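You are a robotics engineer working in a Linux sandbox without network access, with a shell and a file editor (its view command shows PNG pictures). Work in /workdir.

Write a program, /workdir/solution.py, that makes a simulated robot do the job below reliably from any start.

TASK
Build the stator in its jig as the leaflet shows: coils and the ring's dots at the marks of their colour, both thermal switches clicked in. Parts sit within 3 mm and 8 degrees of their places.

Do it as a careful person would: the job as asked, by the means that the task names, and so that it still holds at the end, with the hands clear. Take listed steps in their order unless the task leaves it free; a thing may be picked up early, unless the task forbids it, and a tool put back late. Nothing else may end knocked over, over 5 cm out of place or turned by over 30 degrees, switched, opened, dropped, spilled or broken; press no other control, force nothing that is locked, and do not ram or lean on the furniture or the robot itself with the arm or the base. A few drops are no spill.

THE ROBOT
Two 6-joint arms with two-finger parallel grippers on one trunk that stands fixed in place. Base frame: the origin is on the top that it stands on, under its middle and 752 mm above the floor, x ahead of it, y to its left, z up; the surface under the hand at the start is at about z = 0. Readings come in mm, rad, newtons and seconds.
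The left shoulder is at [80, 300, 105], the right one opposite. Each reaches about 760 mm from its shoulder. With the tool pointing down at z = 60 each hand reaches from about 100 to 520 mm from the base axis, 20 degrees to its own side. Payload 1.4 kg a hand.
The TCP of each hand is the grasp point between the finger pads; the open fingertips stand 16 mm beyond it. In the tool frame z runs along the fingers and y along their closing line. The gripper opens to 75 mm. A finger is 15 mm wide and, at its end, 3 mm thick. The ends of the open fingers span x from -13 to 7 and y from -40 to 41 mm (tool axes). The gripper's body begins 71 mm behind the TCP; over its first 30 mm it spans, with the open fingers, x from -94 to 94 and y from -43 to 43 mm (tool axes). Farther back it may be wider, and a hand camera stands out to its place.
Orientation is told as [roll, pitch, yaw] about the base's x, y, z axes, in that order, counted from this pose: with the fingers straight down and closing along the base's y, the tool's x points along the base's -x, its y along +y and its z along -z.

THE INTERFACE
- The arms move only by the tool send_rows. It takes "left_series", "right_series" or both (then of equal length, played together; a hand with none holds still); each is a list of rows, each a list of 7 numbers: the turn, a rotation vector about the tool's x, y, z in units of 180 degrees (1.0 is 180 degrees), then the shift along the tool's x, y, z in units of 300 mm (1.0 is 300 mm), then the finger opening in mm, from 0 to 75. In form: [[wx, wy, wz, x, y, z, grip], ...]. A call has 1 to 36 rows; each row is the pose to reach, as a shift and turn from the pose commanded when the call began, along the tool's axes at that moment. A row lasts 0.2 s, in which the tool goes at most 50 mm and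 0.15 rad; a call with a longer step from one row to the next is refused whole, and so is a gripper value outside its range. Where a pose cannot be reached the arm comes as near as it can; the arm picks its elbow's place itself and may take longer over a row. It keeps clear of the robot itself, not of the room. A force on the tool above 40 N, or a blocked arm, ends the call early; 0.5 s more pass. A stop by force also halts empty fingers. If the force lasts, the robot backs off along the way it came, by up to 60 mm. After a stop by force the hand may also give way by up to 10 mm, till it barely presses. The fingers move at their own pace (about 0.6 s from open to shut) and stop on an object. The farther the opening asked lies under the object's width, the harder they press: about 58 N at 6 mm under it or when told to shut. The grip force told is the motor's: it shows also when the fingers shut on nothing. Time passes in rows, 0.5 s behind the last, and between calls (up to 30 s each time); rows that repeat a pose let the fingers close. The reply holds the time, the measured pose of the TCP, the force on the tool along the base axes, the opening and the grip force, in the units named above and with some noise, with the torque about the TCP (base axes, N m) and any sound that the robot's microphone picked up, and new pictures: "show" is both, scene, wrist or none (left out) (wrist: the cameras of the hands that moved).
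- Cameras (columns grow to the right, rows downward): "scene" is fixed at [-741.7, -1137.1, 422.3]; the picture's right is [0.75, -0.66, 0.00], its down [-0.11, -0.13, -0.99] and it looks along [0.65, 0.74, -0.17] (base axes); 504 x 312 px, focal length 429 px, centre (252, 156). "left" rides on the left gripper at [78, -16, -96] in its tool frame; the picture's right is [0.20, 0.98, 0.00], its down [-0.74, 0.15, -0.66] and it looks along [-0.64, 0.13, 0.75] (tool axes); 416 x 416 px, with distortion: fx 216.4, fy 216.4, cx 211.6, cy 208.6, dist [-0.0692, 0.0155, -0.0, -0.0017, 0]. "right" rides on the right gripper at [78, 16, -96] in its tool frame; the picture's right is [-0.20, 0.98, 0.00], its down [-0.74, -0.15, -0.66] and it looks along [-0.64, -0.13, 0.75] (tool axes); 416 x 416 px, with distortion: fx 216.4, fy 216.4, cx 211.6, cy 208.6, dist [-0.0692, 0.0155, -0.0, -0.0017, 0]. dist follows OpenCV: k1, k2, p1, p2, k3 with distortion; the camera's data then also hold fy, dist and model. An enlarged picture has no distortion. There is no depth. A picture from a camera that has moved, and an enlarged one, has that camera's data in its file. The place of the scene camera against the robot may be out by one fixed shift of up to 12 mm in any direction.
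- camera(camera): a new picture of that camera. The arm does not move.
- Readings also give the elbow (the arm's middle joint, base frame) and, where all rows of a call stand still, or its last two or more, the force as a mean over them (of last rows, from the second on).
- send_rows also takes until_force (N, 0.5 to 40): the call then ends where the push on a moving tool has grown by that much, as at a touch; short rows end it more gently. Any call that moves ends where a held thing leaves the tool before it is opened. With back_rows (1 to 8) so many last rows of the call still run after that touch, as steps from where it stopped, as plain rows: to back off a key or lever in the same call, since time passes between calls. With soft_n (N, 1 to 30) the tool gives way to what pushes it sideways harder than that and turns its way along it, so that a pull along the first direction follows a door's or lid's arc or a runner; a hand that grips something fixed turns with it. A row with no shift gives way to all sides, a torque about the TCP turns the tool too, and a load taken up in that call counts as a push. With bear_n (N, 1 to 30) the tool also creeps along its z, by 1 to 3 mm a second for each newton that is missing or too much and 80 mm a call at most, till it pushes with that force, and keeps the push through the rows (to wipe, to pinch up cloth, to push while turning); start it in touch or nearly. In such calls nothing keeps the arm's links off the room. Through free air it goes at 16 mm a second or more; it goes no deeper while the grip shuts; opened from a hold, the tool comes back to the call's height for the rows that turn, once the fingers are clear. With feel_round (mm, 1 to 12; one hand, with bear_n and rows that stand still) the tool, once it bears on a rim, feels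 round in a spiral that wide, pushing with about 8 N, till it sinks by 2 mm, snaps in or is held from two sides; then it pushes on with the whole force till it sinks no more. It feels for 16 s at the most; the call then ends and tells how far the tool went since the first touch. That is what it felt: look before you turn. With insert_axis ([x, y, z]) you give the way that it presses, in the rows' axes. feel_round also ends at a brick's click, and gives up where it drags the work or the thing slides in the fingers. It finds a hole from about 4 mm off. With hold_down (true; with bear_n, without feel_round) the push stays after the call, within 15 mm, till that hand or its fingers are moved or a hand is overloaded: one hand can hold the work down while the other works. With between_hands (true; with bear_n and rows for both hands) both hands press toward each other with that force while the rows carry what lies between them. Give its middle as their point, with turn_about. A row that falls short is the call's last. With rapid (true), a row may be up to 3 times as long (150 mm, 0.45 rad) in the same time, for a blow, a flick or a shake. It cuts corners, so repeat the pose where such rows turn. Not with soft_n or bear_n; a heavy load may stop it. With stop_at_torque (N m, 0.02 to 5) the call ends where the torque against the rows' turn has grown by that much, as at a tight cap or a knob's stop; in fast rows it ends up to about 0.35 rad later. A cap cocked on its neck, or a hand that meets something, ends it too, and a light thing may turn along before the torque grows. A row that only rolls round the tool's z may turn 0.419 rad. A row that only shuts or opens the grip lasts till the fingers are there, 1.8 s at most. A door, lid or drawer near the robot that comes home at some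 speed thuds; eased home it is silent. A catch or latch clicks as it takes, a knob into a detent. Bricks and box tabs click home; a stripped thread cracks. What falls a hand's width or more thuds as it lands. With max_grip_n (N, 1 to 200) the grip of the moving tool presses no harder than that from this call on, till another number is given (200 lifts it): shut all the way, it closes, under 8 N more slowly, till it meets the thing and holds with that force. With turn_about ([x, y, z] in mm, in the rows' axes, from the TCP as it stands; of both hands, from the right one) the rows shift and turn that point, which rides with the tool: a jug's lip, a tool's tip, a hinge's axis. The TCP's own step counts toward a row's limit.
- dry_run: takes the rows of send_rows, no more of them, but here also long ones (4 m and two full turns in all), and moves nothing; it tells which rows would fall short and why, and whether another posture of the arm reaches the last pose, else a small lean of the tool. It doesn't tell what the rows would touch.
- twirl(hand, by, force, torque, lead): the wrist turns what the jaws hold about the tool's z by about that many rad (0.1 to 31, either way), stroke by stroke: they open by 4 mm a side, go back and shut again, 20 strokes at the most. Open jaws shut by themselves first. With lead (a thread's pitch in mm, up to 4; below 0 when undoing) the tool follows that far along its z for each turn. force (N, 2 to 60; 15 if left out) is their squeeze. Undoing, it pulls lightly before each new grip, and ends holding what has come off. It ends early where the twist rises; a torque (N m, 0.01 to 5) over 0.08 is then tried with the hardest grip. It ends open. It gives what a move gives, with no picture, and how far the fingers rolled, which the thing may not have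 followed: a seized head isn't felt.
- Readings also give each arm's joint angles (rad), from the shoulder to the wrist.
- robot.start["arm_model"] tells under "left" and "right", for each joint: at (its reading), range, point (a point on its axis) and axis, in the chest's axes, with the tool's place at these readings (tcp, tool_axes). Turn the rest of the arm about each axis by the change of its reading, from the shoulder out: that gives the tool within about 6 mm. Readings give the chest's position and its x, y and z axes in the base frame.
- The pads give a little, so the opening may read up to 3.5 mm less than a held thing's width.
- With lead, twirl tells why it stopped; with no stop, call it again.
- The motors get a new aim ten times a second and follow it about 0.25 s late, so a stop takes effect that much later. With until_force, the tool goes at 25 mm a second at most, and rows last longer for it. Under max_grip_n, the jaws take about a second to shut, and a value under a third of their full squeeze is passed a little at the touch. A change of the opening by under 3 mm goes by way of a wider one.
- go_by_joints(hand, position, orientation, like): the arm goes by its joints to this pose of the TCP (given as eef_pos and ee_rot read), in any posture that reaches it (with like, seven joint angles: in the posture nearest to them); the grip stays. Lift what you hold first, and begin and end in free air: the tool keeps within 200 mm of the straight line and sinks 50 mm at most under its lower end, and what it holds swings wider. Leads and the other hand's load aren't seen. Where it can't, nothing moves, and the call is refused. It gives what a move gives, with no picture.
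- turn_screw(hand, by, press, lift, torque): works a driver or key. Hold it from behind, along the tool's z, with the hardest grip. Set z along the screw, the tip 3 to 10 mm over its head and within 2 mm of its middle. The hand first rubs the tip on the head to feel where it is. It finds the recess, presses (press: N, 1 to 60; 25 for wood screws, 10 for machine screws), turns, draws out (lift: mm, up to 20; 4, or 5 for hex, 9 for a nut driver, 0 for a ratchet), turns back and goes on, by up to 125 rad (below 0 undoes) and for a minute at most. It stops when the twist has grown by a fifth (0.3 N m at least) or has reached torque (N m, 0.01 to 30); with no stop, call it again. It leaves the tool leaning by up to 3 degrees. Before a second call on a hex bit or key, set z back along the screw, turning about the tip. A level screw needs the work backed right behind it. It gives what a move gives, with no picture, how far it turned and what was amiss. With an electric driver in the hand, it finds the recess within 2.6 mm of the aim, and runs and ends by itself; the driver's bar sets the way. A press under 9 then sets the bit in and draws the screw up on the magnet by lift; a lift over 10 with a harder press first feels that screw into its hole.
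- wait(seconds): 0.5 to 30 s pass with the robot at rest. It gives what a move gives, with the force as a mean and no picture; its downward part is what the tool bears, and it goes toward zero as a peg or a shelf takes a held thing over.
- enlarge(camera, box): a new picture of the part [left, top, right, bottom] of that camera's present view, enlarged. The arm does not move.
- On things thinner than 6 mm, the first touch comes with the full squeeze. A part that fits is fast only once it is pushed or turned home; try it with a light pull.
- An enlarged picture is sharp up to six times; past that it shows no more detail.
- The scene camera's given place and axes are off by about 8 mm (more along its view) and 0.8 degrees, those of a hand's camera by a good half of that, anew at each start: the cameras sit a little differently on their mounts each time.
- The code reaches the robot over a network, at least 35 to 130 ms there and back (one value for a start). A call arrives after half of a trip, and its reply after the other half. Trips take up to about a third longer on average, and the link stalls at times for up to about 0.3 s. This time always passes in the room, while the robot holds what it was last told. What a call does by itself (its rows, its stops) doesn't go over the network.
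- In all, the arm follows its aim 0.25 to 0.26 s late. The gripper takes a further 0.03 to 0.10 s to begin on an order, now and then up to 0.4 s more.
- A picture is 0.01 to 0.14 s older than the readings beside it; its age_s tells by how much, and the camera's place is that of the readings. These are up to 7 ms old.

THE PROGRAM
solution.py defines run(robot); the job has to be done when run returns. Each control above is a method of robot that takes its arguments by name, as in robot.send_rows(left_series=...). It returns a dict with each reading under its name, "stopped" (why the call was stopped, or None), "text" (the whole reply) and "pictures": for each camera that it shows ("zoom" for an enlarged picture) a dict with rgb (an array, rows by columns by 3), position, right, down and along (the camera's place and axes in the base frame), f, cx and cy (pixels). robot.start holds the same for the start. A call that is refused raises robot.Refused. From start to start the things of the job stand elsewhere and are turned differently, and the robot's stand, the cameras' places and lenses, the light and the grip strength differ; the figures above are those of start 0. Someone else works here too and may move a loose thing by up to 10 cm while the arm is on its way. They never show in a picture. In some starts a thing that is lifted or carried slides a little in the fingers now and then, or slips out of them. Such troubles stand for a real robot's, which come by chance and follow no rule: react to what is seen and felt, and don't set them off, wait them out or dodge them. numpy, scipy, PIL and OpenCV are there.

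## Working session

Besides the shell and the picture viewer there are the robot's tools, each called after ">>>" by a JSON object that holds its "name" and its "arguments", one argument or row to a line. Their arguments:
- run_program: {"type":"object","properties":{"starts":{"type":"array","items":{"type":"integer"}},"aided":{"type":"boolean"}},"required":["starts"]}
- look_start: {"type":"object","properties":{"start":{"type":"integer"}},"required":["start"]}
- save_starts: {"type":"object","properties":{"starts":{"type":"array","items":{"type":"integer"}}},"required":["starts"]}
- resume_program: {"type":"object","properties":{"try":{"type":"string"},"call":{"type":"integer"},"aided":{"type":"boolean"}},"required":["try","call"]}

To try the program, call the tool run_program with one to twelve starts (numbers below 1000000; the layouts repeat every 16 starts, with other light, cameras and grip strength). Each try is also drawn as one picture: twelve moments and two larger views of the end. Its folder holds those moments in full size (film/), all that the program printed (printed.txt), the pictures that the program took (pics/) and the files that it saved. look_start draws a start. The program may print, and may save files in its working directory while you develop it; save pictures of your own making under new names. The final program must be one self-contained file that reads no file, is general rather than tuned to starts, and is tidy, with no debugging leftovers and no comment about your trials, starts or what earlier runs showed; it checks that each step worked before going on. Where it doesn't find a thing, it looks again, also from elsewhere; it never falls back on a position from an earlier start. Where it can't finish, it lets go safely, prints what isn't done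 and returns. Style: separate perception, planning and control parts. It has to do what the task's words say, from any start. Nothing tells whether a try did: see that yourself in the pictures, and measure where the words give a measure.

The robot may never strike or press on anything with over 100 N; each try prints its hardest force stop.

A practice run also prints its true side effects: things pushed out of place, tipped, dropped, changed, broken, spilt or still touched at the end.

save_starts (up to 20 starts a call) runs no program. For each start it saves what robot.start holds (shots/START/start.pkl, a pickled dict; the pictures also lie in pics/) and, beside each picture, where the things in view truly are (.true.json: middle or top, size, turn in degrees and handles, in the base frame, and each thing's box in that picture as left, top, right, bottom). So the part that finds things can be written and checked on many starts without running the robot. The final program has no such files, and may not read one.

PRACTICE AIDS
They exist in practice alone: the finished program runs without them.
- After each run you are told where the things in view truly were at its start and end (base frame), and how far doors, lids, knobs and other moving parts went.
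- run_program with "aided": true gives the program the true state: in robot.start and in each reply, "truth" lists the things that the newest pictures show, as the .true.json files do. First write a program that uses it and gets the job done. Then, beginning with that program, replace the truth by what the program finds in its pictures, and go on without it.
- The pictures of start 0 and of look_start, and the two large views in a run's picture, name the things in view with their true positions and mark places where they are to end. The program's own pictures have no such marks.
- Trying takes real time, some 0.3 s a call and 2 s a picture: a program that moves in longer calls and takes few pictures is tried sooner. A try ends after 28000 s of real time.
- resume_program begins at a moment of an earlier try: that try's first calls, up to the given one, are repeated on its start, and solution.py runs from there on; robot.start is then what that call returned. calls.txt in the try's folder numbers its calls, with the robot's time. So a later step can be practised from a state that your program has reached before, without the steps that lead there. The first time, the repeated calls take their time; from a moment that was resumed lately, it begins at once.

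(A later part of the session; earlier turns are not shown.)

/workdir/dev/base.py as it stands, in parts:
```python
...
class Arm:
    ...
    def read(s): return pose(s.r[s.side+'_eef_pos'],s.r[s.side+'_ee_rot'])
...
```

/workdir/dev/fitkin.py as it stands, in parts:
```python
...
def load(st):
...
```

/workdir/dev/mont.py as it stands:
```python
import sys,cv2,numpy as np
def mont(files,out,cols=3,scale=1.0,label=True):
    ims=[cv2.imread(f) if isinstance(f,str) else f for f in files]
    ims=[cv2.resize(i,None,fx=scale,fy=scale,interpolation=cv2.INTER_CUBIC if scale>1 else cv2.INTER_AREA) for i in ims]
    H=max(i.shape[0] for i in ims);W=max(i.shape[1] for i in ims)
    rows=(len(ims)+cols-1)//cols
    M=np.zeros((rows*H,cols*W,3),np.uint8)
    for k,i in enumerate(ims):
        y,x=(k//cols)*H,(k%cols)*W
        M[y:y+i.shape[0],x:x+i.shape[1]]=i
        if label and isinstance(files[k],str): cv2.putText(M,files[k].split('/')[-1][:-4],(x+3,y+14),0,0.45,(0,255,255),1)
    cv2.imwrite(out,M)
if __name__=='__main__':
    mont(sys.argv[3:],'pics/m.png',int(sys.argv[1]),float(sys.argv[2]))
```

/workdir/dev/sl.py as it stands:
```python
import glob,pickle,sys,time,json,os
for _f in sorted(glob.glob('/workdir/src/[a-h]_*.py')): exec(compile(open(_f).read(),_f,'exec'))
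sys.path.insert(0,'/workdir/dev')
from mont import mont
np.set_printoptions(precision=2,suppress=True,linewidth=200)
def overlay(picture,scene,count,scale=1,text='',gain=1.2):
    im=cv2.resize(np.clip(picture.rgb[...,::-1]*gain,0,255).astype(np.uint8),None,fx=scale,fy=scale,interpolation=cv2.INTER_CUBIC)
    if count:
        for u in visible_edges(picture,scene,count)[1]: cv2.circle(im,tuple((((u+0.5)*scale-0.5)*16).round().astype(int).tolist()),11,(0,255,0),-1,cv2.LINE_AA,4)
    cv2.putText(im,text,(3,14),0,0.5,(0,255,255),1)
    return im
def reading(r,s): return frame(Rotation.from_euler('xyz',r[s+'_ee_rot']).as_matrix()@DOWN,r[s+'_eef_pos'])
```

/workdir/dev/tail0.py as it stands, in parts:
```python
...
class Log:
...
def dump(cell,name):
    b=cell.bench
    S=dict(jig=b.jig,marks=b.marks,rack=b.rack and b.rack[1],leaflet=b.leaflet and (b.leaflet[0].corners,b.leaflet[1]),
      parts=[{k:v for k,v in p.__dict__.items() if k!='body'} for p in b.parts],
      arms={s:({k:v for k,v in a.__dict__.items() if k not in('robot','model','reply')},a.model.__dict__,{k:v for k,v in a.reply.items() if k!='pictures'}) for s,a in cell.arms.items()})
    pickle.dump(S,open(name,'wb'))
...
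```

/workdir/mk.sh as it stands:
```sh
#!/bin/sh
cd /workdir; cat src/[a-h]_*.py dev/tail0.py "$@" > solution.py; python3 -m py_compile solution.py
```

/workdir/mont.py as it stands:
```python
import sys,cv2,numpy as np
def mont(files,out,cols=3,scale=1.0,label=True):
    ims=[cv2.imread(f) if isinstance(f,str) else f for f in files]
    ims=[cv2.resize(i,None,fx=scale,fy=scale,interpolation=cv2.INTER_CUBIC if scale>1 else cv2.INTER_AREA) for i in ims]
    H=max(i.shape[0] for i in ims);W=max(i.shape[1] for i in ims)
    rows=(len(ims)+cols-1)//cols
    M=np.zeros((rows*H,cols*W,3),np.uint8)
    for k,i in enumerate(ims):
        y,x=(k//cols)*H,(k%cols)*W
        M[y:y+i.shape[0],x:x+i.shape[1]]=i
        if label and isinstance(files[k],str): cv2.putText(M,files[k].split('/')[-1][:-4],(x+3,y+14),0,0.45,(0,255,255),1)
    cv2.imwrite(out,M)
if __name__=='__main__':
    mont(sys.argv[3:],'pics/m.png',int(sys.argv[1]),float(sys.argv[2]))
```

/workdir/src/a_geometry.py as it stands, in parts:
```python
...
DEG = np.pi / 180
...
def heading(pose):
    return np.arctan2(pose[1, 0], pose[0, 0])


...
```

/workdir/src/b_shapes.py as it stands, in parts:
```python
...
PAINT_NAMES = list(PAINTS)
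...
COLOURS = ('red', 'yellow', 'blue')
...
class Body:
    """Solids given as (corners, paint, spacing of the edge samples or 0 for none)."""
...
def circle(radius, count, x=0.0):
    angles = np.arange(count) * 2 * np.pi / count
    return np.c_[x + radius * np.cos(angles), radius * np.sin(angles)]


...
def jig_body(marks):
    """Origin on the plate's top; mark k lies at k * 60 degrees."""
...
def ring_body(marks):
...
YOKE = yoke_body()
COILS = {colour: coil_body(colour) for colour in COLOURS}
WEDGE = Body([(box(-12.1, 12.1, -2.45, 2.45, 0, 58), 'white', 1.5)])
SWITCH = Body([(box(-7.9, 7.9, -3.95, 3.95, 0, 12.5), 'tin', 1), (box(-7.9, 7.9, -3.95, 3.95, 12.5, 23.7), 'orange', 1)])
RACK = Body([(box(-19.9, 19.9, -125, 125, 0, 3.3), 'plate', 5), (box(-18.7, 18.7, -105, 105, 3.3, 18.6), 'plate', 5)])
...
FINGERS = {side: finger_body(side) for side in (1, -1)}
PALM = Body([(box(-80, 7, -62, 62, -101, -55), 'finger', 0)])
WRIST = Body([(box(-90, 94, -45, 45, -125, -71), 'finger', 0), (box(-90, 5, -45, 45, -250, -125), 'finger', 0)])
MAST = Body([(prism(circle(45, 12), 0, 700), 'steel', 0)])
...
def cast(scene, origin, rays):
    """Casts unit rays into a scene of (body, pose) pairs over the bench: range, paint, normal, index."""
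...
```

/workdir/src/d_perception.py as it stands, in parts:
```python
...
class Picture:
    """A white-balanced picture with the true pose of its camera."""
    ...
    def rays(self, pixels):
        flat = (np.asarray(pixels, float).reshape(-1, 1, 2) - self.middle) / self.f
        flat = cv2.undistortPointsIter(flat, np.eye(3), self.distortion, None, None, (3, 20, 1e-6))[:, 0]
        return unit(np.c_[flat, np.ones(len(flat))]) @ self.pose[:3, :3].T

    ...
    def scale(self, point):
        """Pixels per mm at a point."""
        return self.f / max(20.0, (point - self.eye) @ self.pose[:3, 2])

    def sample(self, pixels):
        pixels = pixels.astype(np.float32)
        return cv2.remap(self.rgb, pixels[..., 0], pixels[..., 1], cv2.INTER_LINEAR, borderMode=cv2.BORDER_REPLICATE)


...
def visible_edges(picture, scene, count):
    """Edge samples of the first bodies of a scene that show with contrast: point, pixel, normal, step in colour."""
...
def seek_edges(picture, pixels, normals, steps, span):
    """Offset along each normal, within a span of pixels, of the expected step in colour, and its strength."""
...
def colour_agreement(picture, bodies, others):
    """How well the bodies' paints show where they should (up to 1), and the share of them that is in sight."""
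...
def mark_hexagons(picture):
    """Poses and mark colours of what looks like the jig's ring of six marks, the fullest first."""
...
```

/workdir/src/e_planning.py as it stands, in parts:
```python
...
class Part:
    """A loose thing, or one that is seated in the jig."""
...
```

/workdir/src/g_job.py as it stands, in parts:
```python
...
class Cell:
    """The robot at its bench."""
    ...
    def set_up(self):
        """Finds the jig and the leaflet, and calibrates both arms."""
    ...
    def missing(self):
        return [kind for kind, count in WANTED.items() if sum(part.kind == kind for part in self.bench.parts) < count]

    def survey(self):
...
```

>>> {"name": "run_program", "arguments": {
  "starts": [0]
}}

```text
start 0: the program ran to its end; ended at 211 s after 137 calls; force stops 0; side effects: none; picture: runs/011_start0/film.png
truly, at the start (base frame, mm): stator yoke middle [411.0, 198.0, 14.0], turned -94.0 degrees; red coil middle [177.0, 90.0, 32.0], turned 35.0 degrees; slot wedge middle [400.0, -130.0, 33.0], turned 0.0 degrees; yellow coil middle [402.0, 425.0, 32.0], turned 76.0 degrees; slot wedge middle [400.0, -166.0, 33.0], turned 0.0 degrees; blue coil middle [204.0, 248.0, 32.0], turned 138.0 degrees; slot wedge middle [400.0, -202.0, 33.0], turned 0.0 degrees; red coil middle [397.0, 333.0, 32.0], turned -31.0 degrees; slot wedge middle [400.0, -238.0, 33.0], turned 0.0 degrees; yellow coil middle [280.0, 263.0, 32.0], turned -1.0 degrees; slot wedge middle [400.0, -274.0, 33.0], turned 0.0 degrees; blue coil middle [330.0, 326.0, 32.0], turned 78.0 degrees; slot wedge middle [400.0, -310.0, 33.0], turned 0.0 degrees; link ring middle [188.0, -112.0, 12.0], turned -120.0 degrees; thermal switch middle [293.0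, -284.0, 12.0], turned 45.0 degrees; wire spool middle [700.0, -420.0, 50.0], turned -82.0 degrees
truly, at the end (base frame, mm): stator yoke middle [411.0, 198.0, 14.0], turned -94.0 degrees; red coil middle [177.0, 90.0, 32.0], turned 35.0 degrees; slot wedge middle [400.0, -130.0, 33.0], turned 0.0 degrees; yellow coil middle [402.0, 425.0, 32.0], turned 76.0 degrees; slot wedge middle [400.0, -166.0, 33.0], turned 0.0 degrees; blue coil middle [204.0, 248.0, 32.0], turned 138.0 degrees; slot wedge middle [400.0, -202.0, 33.0], turned 0.0 degrees; red coil middle [397.0, 333.0, 32.0], turned -31.0 degrees; slot wedge middle [400.0, -238.0, 33.0], turned 0.0 degrees; yellow coil middle [280.0, 263.0, 32.0], turned -1.0 degrees; slot wedge middle [400.0, -274.0, 33.0], turned 0.0 degrees; blue coil middle [330.0, 326.0, 32.0], turned 78.0 degrees; slot wedge middle [400.0, -310.0, 33.0], turned 0.0 degrees; link ring middle [188.0, -112.0, 12.0], turned -120.0 degrees; thermal switch middle [288.0, -163.0, 12.0], turned -88.0 degrees; thermal switch middle [293.0, -284.0, 12.0], turned 45.0 degrees
8, -0.05]))
(np.float64(0.63), array([ 0.18, -0.36,  0.02,  0.16, -0.02,  0.05]))
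(np.float64(0.7), array([ 1.24,  0.98,  0.85,  0.18, -0.16,  0.07]))
(np.float64(0.67), array([-0.24,  1.23,  1.04,  0.08, -0.07, -0.12]))
(np.float64(0.67), array([-0.37, -0.11,  0.52,  0.02,  0.27, -0.01]))
(np.float64(0.7), array([ 0.02, -2.2 ,  3.46,  0.06, -0.15,  0.03]))
(np.float64(0.68), array([ 1.82, -2.31,  0.25,  0.36, -0.16, -0.03]))
(np.float64(0.69), array([ 0.34,  1.13,  1.67, -0.01, -0.07,  0.21]))
(np.float64(0.71), array([ 0.24,  0.65,  0.26,  0.23, -0.1 ,  0.04]))
None
(np.float64(0.66), array([0.03, 0.45, 0.23, 0.13, 0.08, 0.03]))
(np.float64(0.68), array([-1.49,  0.57,  0.96, -0.08,  0.02, -0.11]))
(np.float64(0.71), array([ 0.95,  0.4 ,  0.58, -0.07, -0.22, -0.02]))
(np.float64(0.73), array([-0.03,  0.89,  1.42,  0.14, -0.19,  0.01]))
(np.float64(0.66), array([ 1.29,  0.21,  1.09,  0.09, -0.24,  0.08]))
setup 64 14.664817984
[[-0.89  1.14  0.3  -0.   -0.61 -0.  ]
 [ 1.9  -0.15  0.15 -3.41 -0.83  1.22]
 [ 0.    0.04  0.05  0.24  0.94  0.  ]
 [-0.17 -0.02 -0.02 -0.02 -0.05 -0.04]
 [-0.44  0.76  0.6  -0.1  -0.05  0.01]]
[[ 0.77 -1.12 -5.77 -0.17 -1.24 -0.  ]
 [-2.87 -0.1  -0.32  2.26 -2.42 -0.28]
 [ 0.    0.06  0.09  0.39  0.95  0.  ]
 [-0.13 -0.04 -0.02 -0.02 -0.04 -0.06]
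 [ 0.2  -0.27  0.63 -0.17  0.09  0.02]]
(array([513.26, -95.13,   0.  ]), np.float64(-10.5), array([-141.4 ,  289.93]))
red [416.78 323.93  42.  ] [407.47 322.29  -1.51] -33 0.65
yellow [291.35 251.99  42.  ] [286.04 253.47   0.89] -3 0.59
blue [204.1  245.69  42.  ] [217.5  237.68  -1.58] 136 0.46
blue [219.72 236.27  42.  ] [217.45 237.67  -1.57] 136 0.45
blue [348.73 311.31  42.  ] [342.2  310.26  -0.56] 76 0.61
yellow [424.92 407.35  42.  ] [418.19 408.5    0.14] 74 0.67
yoke [422.43 174.74  15.  ] [419.24 182.35  -0.19] 24 0.6
switch [ 282.08 -173.01   17.  ] [ 282.22 -172.53    0.13] 95 0.64
blue [220.58 238.15  42.  ] [216.25 237.61   0.87] 135 0.49
switch [212.32 230.88  17.  ] [215.99 231.21   0.76] 1 0.34
switch [177.63  89.77  17.  ] [174.15  89.19  -1.14] 20 0.47
ring [ 180.51 -123.8    14.  ] [ 185.35 -116.53   -0.56] 57 0.68
switch [ 283.8  -291.46   17.  ] [ 285.75 -291.85   -3.69] 42 0.82
rack [ 392.48 -227.48   15.  ] [ 393.63 -232.1    -0.33] 177.86295854459652 0.5
red [179.53  95.73  42.  ] [177.95  78.18   1.69] 31 0.51
red [184.37  72.67  42.  ] [178.4   79.5   -1.32] 34 0.63
blue [225.98 248.96  42.  ] [217.76 233.21   1.55] 137 0.51
survey 137 48.612812397 ['blue']
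```

```bash
cd /workdir && cat > dev/rec.py <<'EOF'
import pickle,io
def _names():
    d={'YOKE':YOKE,'WEDGE':WEDGE,'SWITCH':SWITCH,'RACK':RACK,'PALM':PALM,'WRIST':WRIST,'MAST':MAST,'FINGERS[1]':FINGERS[1],'FINGERS[-1]':FINGERS[-1]}
    d.update({'COILS[%r]'%c:COILS[c] for c in COLOURS})
    for p in itertools.permutations(COLOURS): d['jig_body(%r)'%(p*2,)]=jig_body(p*2);d['ring_body(%r)'%(p*2,)]=ring_body(p*2)
    return {id(b):n for n,b in d.items()}
_N={}
class _P(pickle.Pickler):
    def persistent_id(s,o):
        if isinstance(o,Body):
            if not _N: _N.update(_names())
            return ('B',_N.get(id(o)) or 'Body([(np.array(%r),"white",0)])'%o.corners.tolist())
        if isinstance(o,Picture):
            d=dict(o.__dict__);raw=d['data']['rgb'];d['bal']=d.pop('rgb').mean((0,1))/raw.mean((0,1))
            d['data']=dict(d['data'],rgb=cv2.imencode('.png',raw)[1]);return ('P',d)
        if isinstance(o,Part): return ('T',dict(o.__dict__))
class _U(pickle.Unpickler):
    def persistent_load(s,p):
        if p[0]=='B': return eval(p[1])
        if p[0]=='T': o=Part.__new__(Part);o.__dict__.update(p[1]);return o
        d=p[1];d['data']['rgb']=cv2.imdecode(d['data']['rgb'],1);o=Picture(d['data'],d['pose'],d['bal']);o.__dict__.update(d);return o
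def records(path,name=None):
    f=open(path+'/rec.pkl','rb')
    while True:
        try: h=pickle.load(f)
        except EOFError: return
        if name is None or h[0]==name: yield h[:2]+tuple(_U(io.BytesIO(h[2])).load())
def record(name,counter):
    f=globals()[name]
    def g(*a,**k):
        r=f(*a,**k);b=io.BytesIO();_P(b).dump((a,k,r))
        with open('rec.pkl','ab') as o: pickle.dump((name,counter(),b.getvalue()),o)
        return r
    globals()[name]=g
EOF
echo "exec(open('/workdir/dev/rec.py').read())" >> dev/sl.py
sed -i 's#cat src/\[a-h\]_\*.py dev/tail0.py#cat src/[a-h]_*.py dev/rec.py dev/tail0.py#' mk.sh
cat > dev/x1.py <<'EOF'
_print=print
def print(*a):
    with open('out.txt','a') as f: _print(*[round(float(x),2) if isinstance(x,float) else x for x in a],file=f)
def run(robot):
    robot=Log(robot);t=time.process_time()
    for n in ('locate','find_jig','find_leaflet','fit_mount','colour_patches','calibrate'):
        if n!='calibrate': record(n,lambda:robot.n)
    cell=Cell(robot);cell.set_up();print('setup',robot.n,time.process_time()-t)
    for a in cell.arms.values(): print(a.model.errors.reshape(5,6)*np.array([[1,1,1,57,57,57],[57]*6,[57]*6,[57]*6,[1,1,1,57,57,57]]))
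    print(cell.bench.leaflet and (cell.bench.leaflet[1][:3,3],heading(cell.bench.leaflet[1])/DEG,cell.bench.leaflet[0].corners[:2,1]))
    cell.survey();print('survey',robot.n,time.process_time()-t,cell.missing())
    dump(cell,'state%d.pkl'%robot.n)
    _print(cell.missing(),robot.n,time.process_time()-t)
EOF
./mk.sh dev/x1.py
```

```text
(no output)
```

>>> {"name": "run_program", "arguments": {
  "starts": [0,1,4,14]
}}

```text
start 0: the program ran to its end; ended at 222 s after 143 calls; force stops 0; side effects: none; picture: runs/012_start0/film.png
truly, at the start (base frame, mm): stator yoke middle [411.0, 198.0, 14.0], turned -94.0 degrees; red coil middle [177.0, 90.0, 32.0], turned 35.0 degrees; slot wedge middle [400.0, -130.0, 33.0], turned 0.0 degrees; yellow coil middle [402.0, 425.0, 32.0], turned 76.0 degrees; slot wedge middle [400.0, -166.0, 33.0], turned 0.0 degrees; blue coil middle [204.0, 248.0, 32.0], turned 138.0 degrees; slot wedge middle [400.0, -202.0, 33.0], turned 0.0 degrees; red coil middle [397.0, 333.0, 32.0], turned -31.0 degrees; slot wedge middle [400.0, -238.0, 33.0], turned 0.0 degrees; yellow coil middle [280.0, 263.0, 32.0], turned -1.0 degrees; slot wedge middle [400.0, -274.0, 33.0], turned 0.0 degrees; blue coil middle [330.0, 326.0, 32.0], turned 78.0 degrees; slot wedge middle [400.0, -310.0, 33.0], turned 0.0 degrees; link ring middle [188.0, -112.0, 12.0], turned -120.0 degrees; thermal switch middle [293.0, -284.0, 12.0], turned 45.0 degrees; wire spool middle [700.0, -420.0, 50.0], turned -82.0 degrees
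truly, at the end (base frame, mm): stator yoke middle [411.0, 198.0, 14.0], turned -94.0 degrees; red coil middle [177.0, 90.0, 32.0], turned 35.0 degrees; slot wedge middle [400.0, -130.0, 33.0], turned 0.0 degrees; yellow coil middle [402.0, 425.0, 32.0], turned 76.0 degrees; slot wedge middle [400.0, -166.0, 33.0], turned 0.0 degrees; blue coil middle [204.0, 248.0, 32.0], turned 138.0 degrees; slot wedge middle [400.0, -202.0, 33.0], turned 0.0 degrees; red coil middle [397.0, 333.0, 32.0], turned -31.0 degrees; slot wedge middle [400.0, -238.0, 33.0], turned 0.0 degrees; yellow coil middle [280.0, 263.0, 32.0], turned -1.0 degrees; slot wedge middle [400.0, -274.0, 33.0], turned 0.0 degrees; blue coil middle [330.0, 326.0, 32.0], turned 78.0 degrees; slot wedge middle [400.0, -310.0, 33.0], turned 0.0 degrees; link ring middle [188.0, -112.0, 12.0], turned -120.0 degrees; thermal switch middle [288.0, -163.0, 12.0], turned -88.0 degrees; thermal switch middle [293.0, -284.0, 12.0], turned 45.0 degrees
['blue'] 143 56.064436682

start 1: the program ran to its end; ended at 216 s after 149 calls; force stops 0; side effects: none; picture: runs/012_start1/film.png
truly, at the start (base frame, mm): stator yoke middle [359.0, 100.0, 14.0], turned -94.0 degrees; red coil middle [187.0, 61.0, 32.0], turned -174.0 degrees; slot wedge middle [350.0, -230.0, 33.0], turned 0.0 degrees; yellow coil middle [392.0, 276.0, 32.0], turned 98.0 degrees; slot wedge middle [350.0, -266.0, 33.0], turned 0.0 degrees; blue coil middle [45.0, 168.0, 32.0], turned 168.0 degrees; slot wedge middle [350.0, -302.0, 33.0], turned 0.0 degrees; red coil middle [314.0, 274.0, 32.0], turned -132.0 degrees; slot wedge middle [350.0, -338.0, 33.0], turned 0.0 degrees; yellow coil middle [132.0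, 60.0, 32.0], turned -36.0 degrees; slot wedge middle [350.0, -374.0, 33.0], turned 0.0 degrees; blue coil middle [173.0, 317.0, 32.0], turned 104.0 degrees; slot wedge middle [350.0, -410.0, 33.0], turned 0.0 degrees; link ring middle [224.0, -257.0, 12.0], turned 13.0 degrees; thermal switch middle [257.0, -335.0, 12.0], turned 112.0 degrees; leaflet middle [577.0, -100.0, 133.0], turned -98.0 degrees
truly, at the end (base frame, mm): stator yoke middle [359.0, 100.0, 14.0], turned -94.0 degrees; red coil middle [187.0, 61.0, 32.0], turned -174.0 degrees; slot wedge middle [350.0, -230.0, 33.0], turned 0.0 degrees; yellow coil middle [392.0, 276.0, 32.0], turned 98.0 degrees; slot wedge middle [350.0, -266.0, 33.0], turned 0.0 degrees; blue coil middle [45.0, 168.0, 32.0], turned 168.0 degrees; slot wedge middle [350.0, -302.0, 33.0], turned 0.0 degrees; red coil middle [314.0, 274.0, 32.0], turned -132.0 degrees; slot wedge middle [350.0, -338.0, 33.0], turned 0.0 degrees; yellow coil middle [132.0, 60.0, 32.0], turned -36.0 degrees; slot wedge middle [350.0, -374.0, 33.0], turned 0.0 degrees; blue coil middle [173.0, 317.0, 32.0], turned 104.0 degrees; slot wedge middle [350.0, -410.0, 33.0], turned 0.0 degrees; link ring middle [224.0, -257.0, 12.0], turned 13.0 degrees; thermal switch middle [257.0, -335.0, 12.0], turned 112.0 degrees; thermal switch middle [141.0, -248.0, 12.0], turned -176.0 degrees
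['blue'] 149 60.872402072

start 4: the program ran to its end; ended at 208 s after 143 calls; force stops 0; side effects: none; picture: runs/012_start4/film.png
truly, at the start (base frame, mm): stator yoke middle [173.0, 117.0, 14.0], turned -125.0 degrees; red coil middle [102.0, -30.0, 32.0], turned 123.0 degrees; slot wedge middle [445.0, -92.0, 33.0], turned 45.0 degrees; yellow coil middle [162.0, 386.0, 32.0], turned 71.0 degrees; slot wedge middle [471.0, -117.0, 33.0], turned 45.0 degrees; blue coil middle [-101.0, 35.0, 32.0], turned -171.0 degrees; slot wedge middle [496.0, -143.0, 33.0], turned 45.0 degrees; red coil middle [22.0, 114.0, 32.0], turned -44.0 degrees; slot wedge middle [522.0, -168.0, 33.0], turned 45.0 degrees; yellow coil middle [67.0, -99.0, 32.0], turned -92.0 degrees; slot wedge middle [547.0, -194.0, 33.0], turned 45.0 degrees; blue coil middle [-25.0, 269.0, 32.0], turned 154.0 degrees; slot wedge middle [573.0, -219.0, 33.0], turned 45.0 degrees; link ring middle [353.0, -207.0, 12.0], turned -8.0 degrees; thermal switch middle [462.0, -214.0, 12.0], turned -7.0 degrees; thermal switch middle [413.0, -294.0, 12.0], turned -149.0 degrees
truly, at the end (base frame, mm): stator yoke middle [173.0, 117.0, 14.0], turned -125.0 degrees; red coil middle [102.0, -30.0, 32.0], turned 123.0 degrees; slot wedge middle [445.0, -92.0, 33.0], turned 45.0 degrees; yellow coil middle [162.0, 386.0, 32.0], turned 71.0 degrees; slot wedge middle [471.0, -117.0, 33.0], turned 45.0 degrees; blue coil middle [-101.0, 35.0, 32.0], turned -171.0 degrees; slot wedge middle [496.0, -143.0, 33.0], turned 45.0 degrees; red coil middle [22.0, 114.0, 32.0], turned -44.0 degrees; slot wedge middle [522.0, -168.0, 33.0], turned 45.0 degrees; yellow coil middle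 [67.0, -99.0, 32.0], turned -92.0 degrees; slot wedge middle [547.0, -194.0, 33.0], turned 45.0 degrees; blue coil middle [-25.0, 269.0, 32.0], turned 154.0 degrees; slot wedge middle [573.0, -219.0, 33.0], turned 45.0 degrees; link ring middle [353.0, -207.0, 12.0], turned -8.0 degrees; thermal switch middle [462.0, -214.0, 12.0], turned -7.0 degrees; thermal switch middle [413.0, -294.0, 12.0], turned -149.0 degrees
['yoke', 'red', 'blue'] 143 57.578101733

start 14: the program crashed; ended at 22 s after 22 calls; force stops 0; side effects: none; picture: runs/012_start14/film.png
truly, at the start (base frame, mm): stator yoke middle [341.0, -19.0, 14.0], turned -39.0 degrees; red coil middle [306.0, -192.0, 32.0], turned 160.0 degrees; slot wedge middle [587.0, -233.0, 33.0], turned 45.0 degrees; slot wedge middle [612.0, -259.0, 33.0], turned 45.0 degrees; blue coil middle [148.0, -121.0, 32.0], turned -46.0 degrees; slot wedge middle [638.0, -284.0, 33.0], turned 45.0 degrees; red coil middle [313.0, 148.0, 32.0], turned 155.0 degrees; slot wedge middle [663.0, -310.0, 33.0], turned 45.0 degrees; yellow coil middle [271.0, -132.0, 32.0], turned 117.0 degrees; slot wedge middle [689.0, -335.0, 33.0], turned 45.0 degrees; blue coil middle [58.0, -137.0, 32.0], turned 22.0 degrees; slot wedge middle [714.0, -361.0, 33.0], turned 45.0 degrees; link ring middle [425.0, -351.0, 12.0], turned -83.0 degrees; thermal switch middle [475.0, -440.0, 12.0], turned -148.0 degrees; thermal switch middle [389.0, -488.0, 12.0], turned 26.0 degrees; wire spool middle [424.0, 382.0, 50.0], turned -80.0 degrees
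truly, at the end (base frame, mm): stator yoke middle [341.0, -19.0, 14.0], turned -39.0 degrees; red coil middle [306.0, -192.0, 32.0], turned 160.0 degrees; slot wedge middle [587.0, -233.0, 33.0], turned 45.0 degrees; yellow coil middle [189.0, 120.0, 32.0], turned -3.0 degrees; slot wedge middle [612.0, -259.0, 33.0], turned 45.0 degrees; blue coil middle [148.0, -121.0, 32.0], turned -46.0 degrees; slot wedge middle [638.0, -284.0, 33.0], turned 45.0 degrees; red coil middle [313.0, 148.0, 32.0], turned 155.0 degrees; slot wedge middle [663.0, -310.0, 33.0], turned 45.0 degrees; yellow coil middle [271.0, -132.0, 32.0], turned 117.0 degrees; slot wedge middle [689.0, -335.0, 33.0], turned 45.0 degrees; blue coil middle [58.0, -137.0, 32.0], turned 22.0 degrees; slot wedge middle [714.0, -361.0, 33.0], turned 45.0 degrees; link ring middle [425.0, -351.0, 12.0], turned -83.0 degrees; thermal switch middle [475.0, -440.0, 12.0], turned -148.0 degrees; thermal switch middle [389.0, -488.0, 12.0], turned 26.0 degrees
Traceback (most recent call last):
  File "solution.py", line 1250, in run
    cell=Cell(robot);cell.set_up();print('setup',robot.n,time.process_time()-t)
                     ~~~~~~~~~~~^^
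  File "solution.py", line 1114, in set_up
    _, pose, bench.marks, _ = max(filter(None, found), key=lambda entry: entry[0])
                              ~~~^^^^^^^^^^^^^^^^^^^^^^^^^^^^^^^^^^^^^^^^^^^^^^^^^
ValueError: max() iterable argument is empty
```

```bash
cd /workdir; cat > dev/t.py <<'EOF'
exec(open('/workdir/dev/sl.py').read())
ims=[]
for st in (0,1,4):
    R=[r for r in records(f'runs/012_start{st}','find_jig') if r[4] and r[1]>23]
    for n,c,a,k,r in [R[1],R[-2]]:
        ims.append(overlay(a[0],[(jig_body(r[2]),r[1])]+a[1],1,1.3,text=f'{st} {c} {r[0]:.2f} {r[2][:3]} {heading(r[1])/DEG:.0f}'))
mont(ims,'pics/m.png',3,1)
EOF
python3 dev/t.py; head -c 1500 runs/012_start14/out.txt; grep -v '^(np' runs/012_start4/out.txt | cut -c1-250 | tail -42
```

```text
left mount 0.84 [ 0.44 -6.43 -6.6  -0.   -0.    0.  ]
right mount 0.7 [ 1.41 -1.18  2.6  -0.   -0.    0.01]
[None, None, None, None, None, None, None, None, None, None]
None
None
setup 64 18.33
[[ 0.24  3.21 -0.48  0.02 -0.59  0.  ]
 [-1.43  0.27 -0.28  0.53 -4.66  0.61]
 [ 0.    0.03  0.08  0.43  0.65  0.  ]
 [-0.16 -0.02 -0.01 -0.02 -0.03 -0.06]
 [-0.48 -1.12  1.35 -0.11  0.04  0.13]]
[[-0.27 -3.2  -1.65 -0.24 -0.87 -0.  ]
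 [-0.09 -0.13  0.37  0.04 -0.55 -1.  ]
 [ 0.    0.03  0.06  0.3   0.85  0.  ]
 [-0.19 -0.05 -0.01 -0.02 -0.03 -0.06]
 [ 0.31  0.3   1.25 -0.22  0.12  0.03]]
(array([349.58, 214.22,   0.  ]), np.float64(31.5), array([-382.67,   45.58]))
yellow [157.54 383.57  42.  ] [157.75 379.63  -0.5 ] 71 0.5
switch [146.64 401.52  17.  ] [174.16 390.03  -0.86] 63 0.37
switch [172.44 388.29  17.  ] [171.35 388.46  -1.03] -13 0.34
rack [416.95 644.53  15.  ] [443.43 689.14   0.25] 126.97 0.06
yellow [158.04 381.79  42.  ] [157.71 380.72  -0.71] 71 0.35
rack [104.05 746.26  15.  ] [ 95.41 747.78   0.31] 57.27 0.08
ring [ 344.71 -199.03   14.  ] [ 350.92 -208.88   -0.75] -8 0.52
switch [ 411.72 -296.24   17.  ] [ 411.82 -296.48   -1.31] 32 0.7
red [97.58 -9.71 42.  ] [100.86 -37.14  -0.55] 123 0.38
red [ 99.93 -47.27  42.  ] [100.94 -37.32  -0.72] 124 0.36
switch [ 21.4  110.81  17.  ] [ 27.32 122.71  -0.25] 166 0.48
switch [ 85.95 -66.97  17.  ] [107.97 -57.61   0.08] 90 0.33
switch [107.13 -50.73  17.  ] [107.91 -57.21  -0.19] 90 0.24
ring [ 346.7 -227.1   14. ] [ 350.14 -210.73   -0.12] 172 0.7
switch [ 460.95 -216.61   17.  ] [ 463.32 -216.12   -2.85] 173 0.75
rack [ 495.51 -160.35   15.  ] [ 482.08 -133.14    0.31] 45.04 0.61
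red [101.1  -29.52  42.  ] [101.91 -36.71  -1.  ] 123 0.55
yellow [  67.71 -116.18   42.  ] [ 64.56 -97.04  -1.19] -92 0.72
yellow [160.04 381.25  42.  ] [156.92 382.31  -1.37] 70 0.59
red [ 14.24 108.22  42.  ] [ 14.83 112.64  -1.72] -44 0.47
blue [-26.45 262.8   42.  ] [-25.52 262.95  -0.16] 154 0.25
blue [-104.98   22.73   42.  ] [-100.88   30.78   -0.96] -171 0.53
red [ 13.73 106.24  42.  ] [ 13.61 111.58  -2.92] -44 0.44
blue [-27.11 261.18  42.  ] [-26.95 263.78  -1.45] 154 0.39
blue [-105.35   21.47   42.  ] [-101.73   32.05   -0.25] -171 0.43
blue [-103.92   44.33   42.  ] [-99.13  32.86  -1.33] -170 0.65
red [32.37 89.68 42.  ] [ 13.23 115.13  -2.13] -43 0.46
survey 143 57.57 ['yoke', 'red', 'blue']
```

View /workdir/pics/m.png

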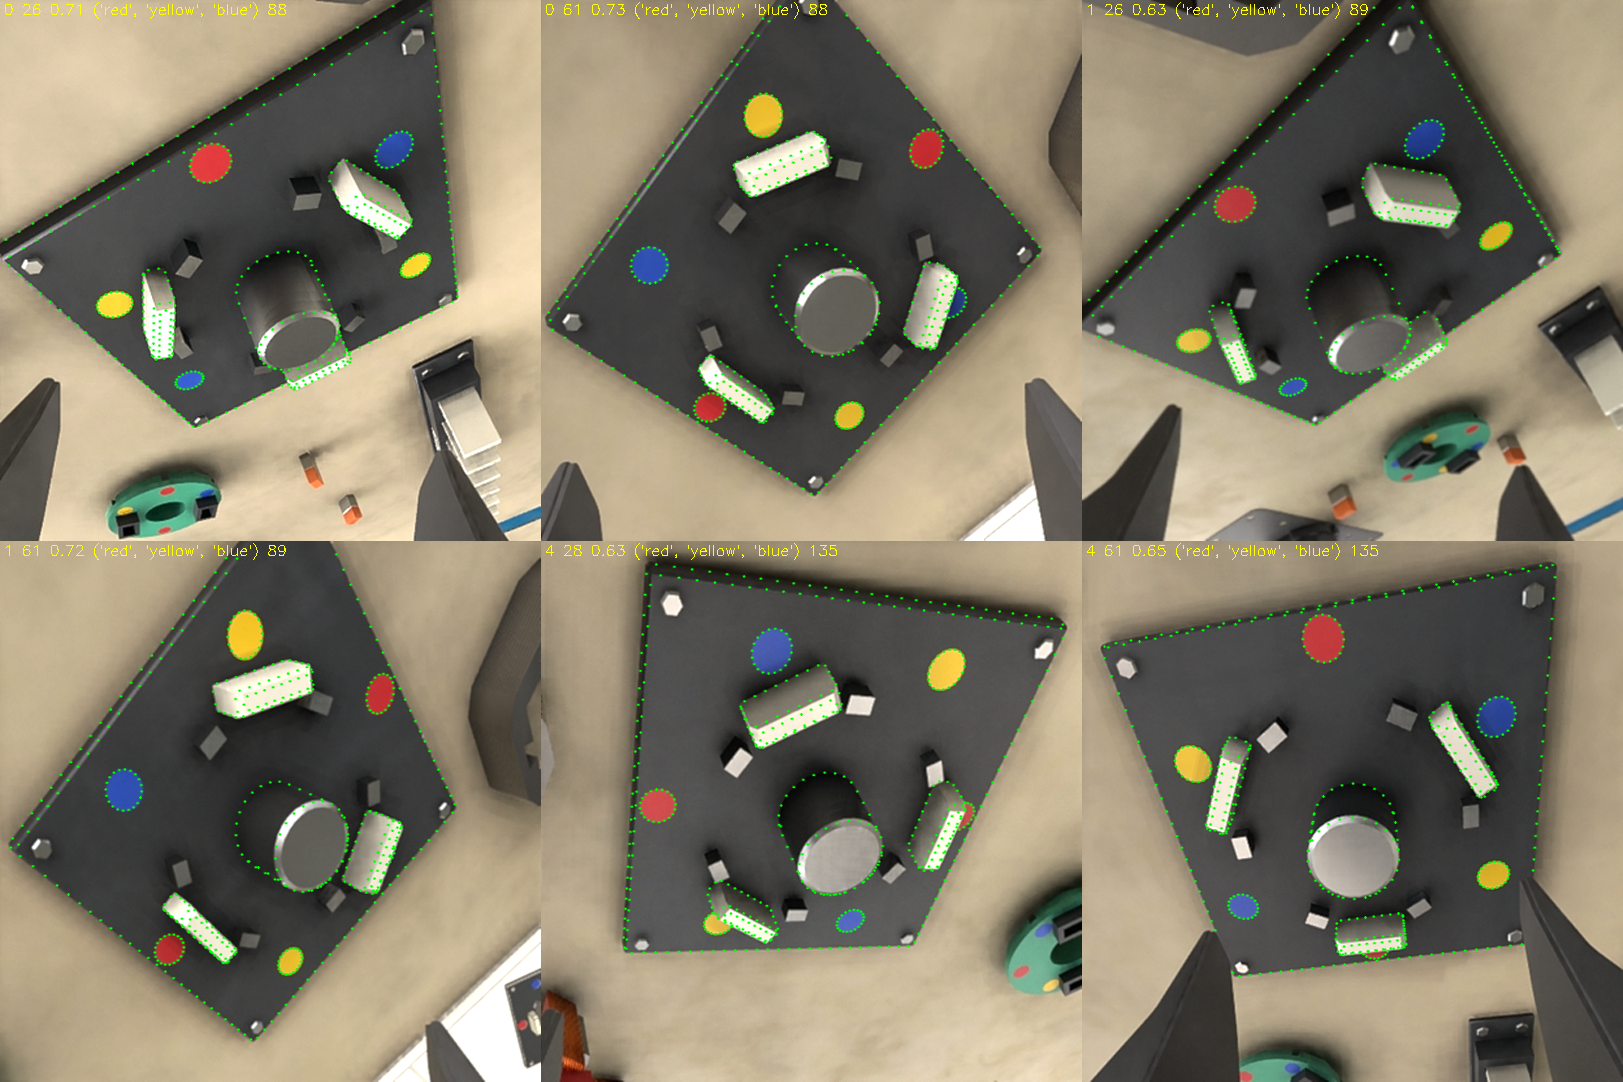

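```bash
cd /workdir && cat > dev/t.py <<'EOF'
exec(open('/workdir/dev/sl.py').read())
def ov(picture,scene,count,text,crop=1):
    im=np.clip(picture.rgb[...,::-1]*1.25,0,255).astype(np.uint8).copy()
    P,u,n,s=visible_edges(picture,scene,count);sc=picture.scale(P.mean(0));off,g=seek_edges(picture,u,n,s,max(1.5,0.6*sc));ok=(g>2.5)&(abs(off)<3*np.hypot(.3,.07*sc))
    c=u.mean(0);h=max(60,int(abs(u-c).max()*1.15));k=400/(2*h)
    im=cv2.warpAffine(im,np.array([[k,0,200-k*c[0]],[0,k,200-k*c[1]]]),(400,400),flags=cv2.INTER_CUBIC)
    for p,o in zip((u-c)*k+200,ok): cv2.circle(im,tuple((p*16).round().astype(int).tolist()),14,(0,255,0) if o else (255,0,255),-1,cv2.LINE_AA,4)
    cv2.putText(im,text,(3,14),0,0.5,(0,255,255),1);return im
ims=[]
for st,ix in ((0,[0,1,2,5,6,8]),(4,[0,6,7,15,19,20])):
    R=list(records(f'runs/012_start{st}','locate'))
    for n,c,a,k,r in [R[i] for i in ix]:
        B=[(b,r[0]@o) for b,o in a[1]]
        ims.append(ov(a[0],B+a[5],len(B),f'{st} {c} {r[1]:.2f} {np.round(colour_agreement(a[0],B,a[5]),2)}'))
mont(ims,'pics/m.png',4,1)
EOF
python3 dev/t.py; sed -n '/^def ov/,/return im/p' dev/t.py >> dev/sl.py
```

```text
(no output)
```

View /workdir/pics/m.png

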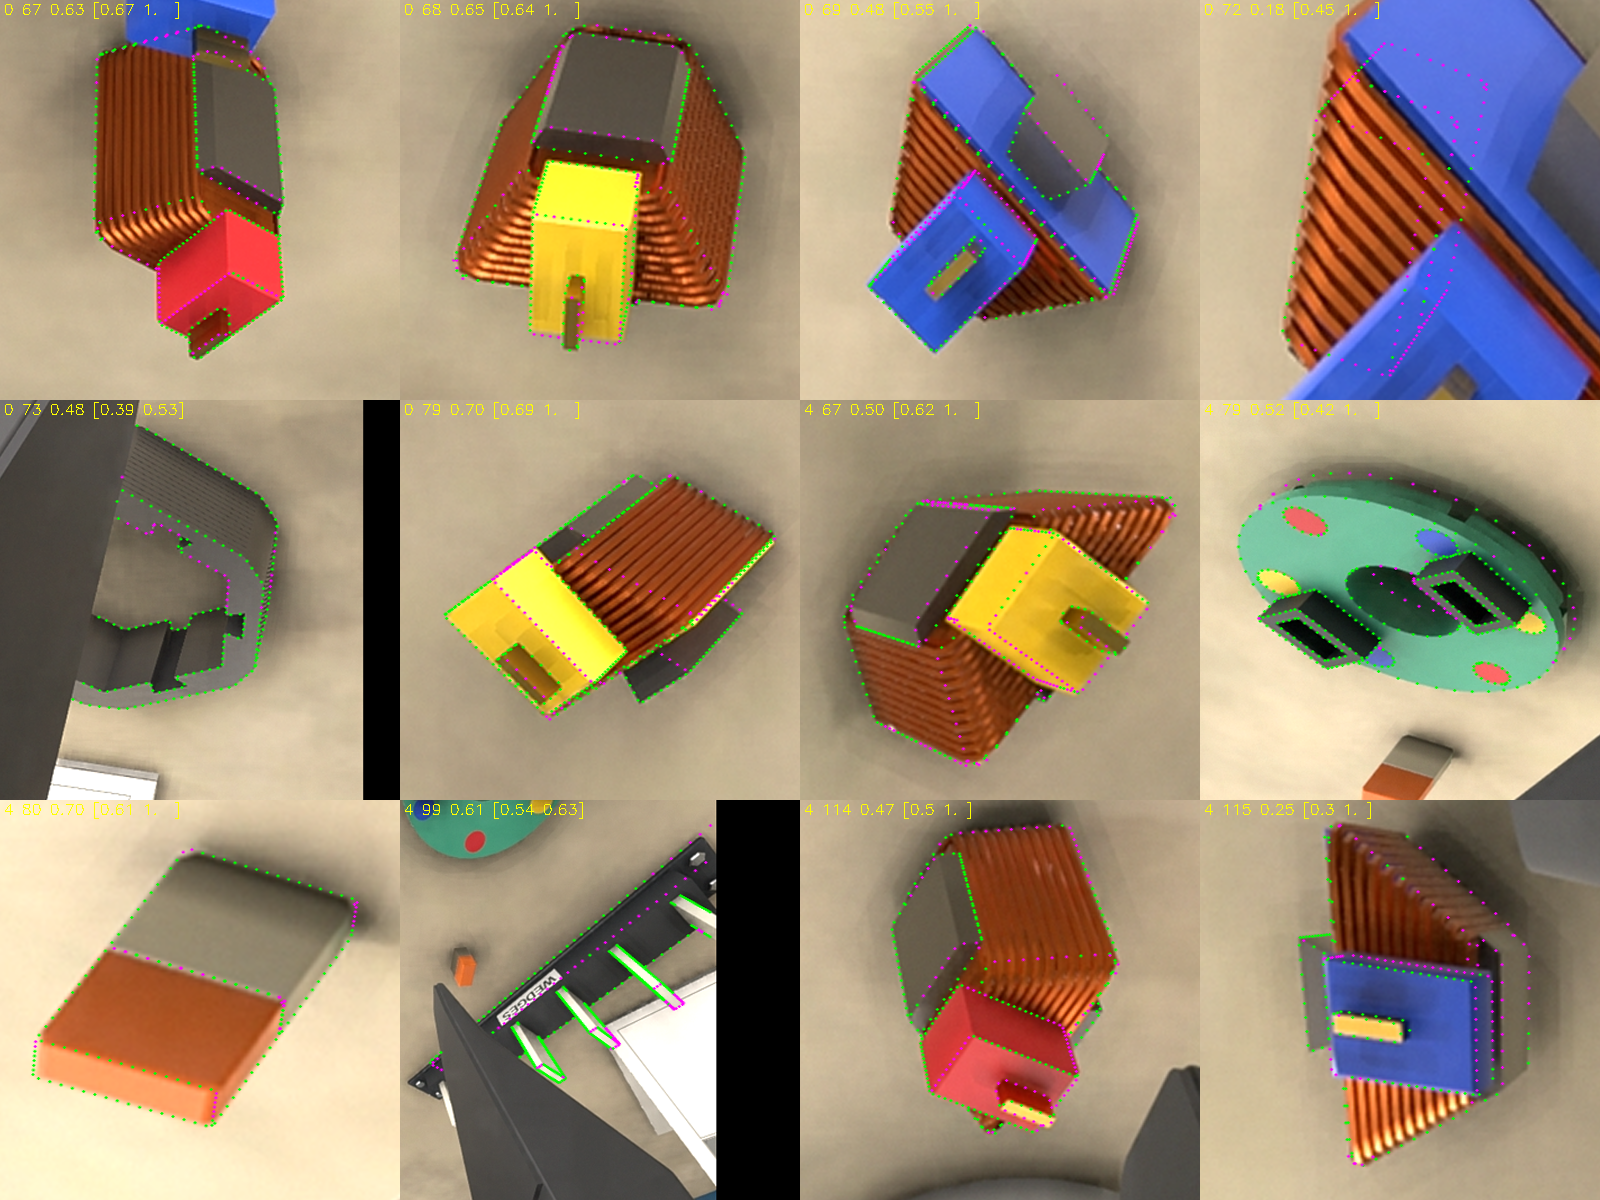

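```bash
cd /workdir && cat > dev/paints.py <<'EOF'
exec(open('/workdir/dev/sl.py').read())
from scipy.ndimage import minimum_filter,maximum_filter
S={n:[] for n in PAINT_NAMES}
def take(P,B,others):
    u=np.stack(np.meshgrid(np.arange(0,416,3.),np.arange(0,416,3.)),-1);r=cast(B+others,P.eye,P.rays(u));p=r[1].reshape(u.shape[:2]);o=r[3].reshape(p.shape)
    pure=minimum_filter(p,3)==maximum_filter(p,3);mine=(o>=0)&(o<len(B));near=maximum_filter(mine,25)&(o<0);im=P.sample(u)
    for k in np.unique(p[(mine|near)&pure]):
        x=im[(p==k)&pure&(mine|near)];S[PAINT_NAMES[k]].append(x[np.random.randint(len(x),size=min(len(x),150))])
for d in sys.argv[1:]:
    for n,c,a,k,r in records(d,'locate'):
        if r[1]>0.44 and not(a[1][0][0] is SWITCH and r[1]<0.6): take(a[0],[(b,r[0]@o) for b,o in a[1]],a[5])
    for n,c,a,k,r in records(d,'find_jig'):
        if r and c>23: take(a[0],[(jig_body(r[2]),r[1])],a[1])
for n,x in S.items():
    if x:
        x=np.vstack(x);l=np.log(x+20);t=np.c_[l[:,0]-l[:,1],l[:,2]-l[:,1],l.mean(1)]
        print(n,len(x),np.median(x,0).round(),np.median(t,0),(np.percentile(t,92,axis=0)-np.percentile(t,8,axis=0))/2.8,np.percentile(cv2.cvtColor(x[None].astype(np.float32),cv2.COLOR_RGB2HSV)[0],(5,95),axis=0).T.ravel())
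EOF
python3 dev/paints.py runs/012_start{0,1,4}
cat > dev/t.py <<'EOF'
exec(open('/workdir/dev/sl.py').read())
ims=[]
for st in (14,4):
  for n,c,a,k,r in records(f'runs/012_start{st}','find_jig'):
    if c<=22 and len(k)+len(a)==2: ims.append(overlay(a[0],[],0,text=str(len(list(mark_hexagons(a[0]))))))
mont(ims,'pics/m.png',5,0.75)
EOF
python3 dev/t.py
```

```text
bench 15750 [142. 128. 105.] [ 0.09 -0.17  4.97] [0.01 0.01 0.18] [ 34.72  41.6    0.23   0.28  89.51 180.  ]
plate 9150 [48. 48. 48.] [ 0.   -0.    4.22] [0.02 0.02 0.15] [ 14.88 346.33   0.01   0.07  32.46  69.05]
red 4517 [161.  41.  43.] [1.08 0.02 4.49] [0.11 0.03 0.16] [  0.35 359.91   0.63   0.8  111.64 200.85]
yellow 4565 [194. 157.  36.] [ 0.19 -1.14  4.86] [0.01 0.12 0.12] [ 44.1   46.99   0.72   0.87 154.82 239.53]
blue 4151 [ 40.  66. 145.] [-0.34  0.65  4.56] [0.09 0.06 0.16] [224.25 229.2    0.57   0.78 100.   185.56]
white 9073 [183. 177. 161.] [ 0.04 -0.09  5.27] [0.01 0.01 0.29] [ 36.35  47.82   0.1    0.19  79.56 240.56]
steel 8400 [72. 71. 66.] [ 0.01 -0.04  4.49] [0.02 0.03 0.44] [ 26.61 237.51   0.02   0.12  22.58 168.25]
iron 8995 [66. 60. 54.] [ 0.04 -0.07  4.37] [0.07 0.06 0.39] [ 14.43 254.6    0.03   0.65  17.49 113.72]
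copper 4505 [94. 41. 13.] [ 0.63 -0.6   4.11] [0.1  0.14 0.24] [ 16.32  22.46   0.69   1.    57.69 136.15]
brass 564 [92. 57. 15.] [ 0.34 -0.63  4.21] [0.25 0.37 0.21] [ 13.15  57.     0.26   0.98  33.91 126.93]
green 600 [ 58. 119.  94.] [-0.56 -0.2   4.68] [0.08 0.02 0.29] [136.84 157.04   0.36   0.55  55.69 159.29]
black 600 [41. 43. 43.] [-0.03 -0.01  4.14] [0.05 0.04 0.35] [ 30.43 242.11   0.01   0.28   8.87  84.85]
orange 900 [177.  87.  40.] [ 0.6  -0.56  4.69] [0.02 0.06 0.12] [ 19.32  21.65   0.72   0.81 137.01 204.79]
tin 651 [101.  91.  74.] [ 0.08 -0.17  4.68] [0.01 0.02 0.14] [ 36.15  42.53   0.24   0.3   66.73 118.74]
```

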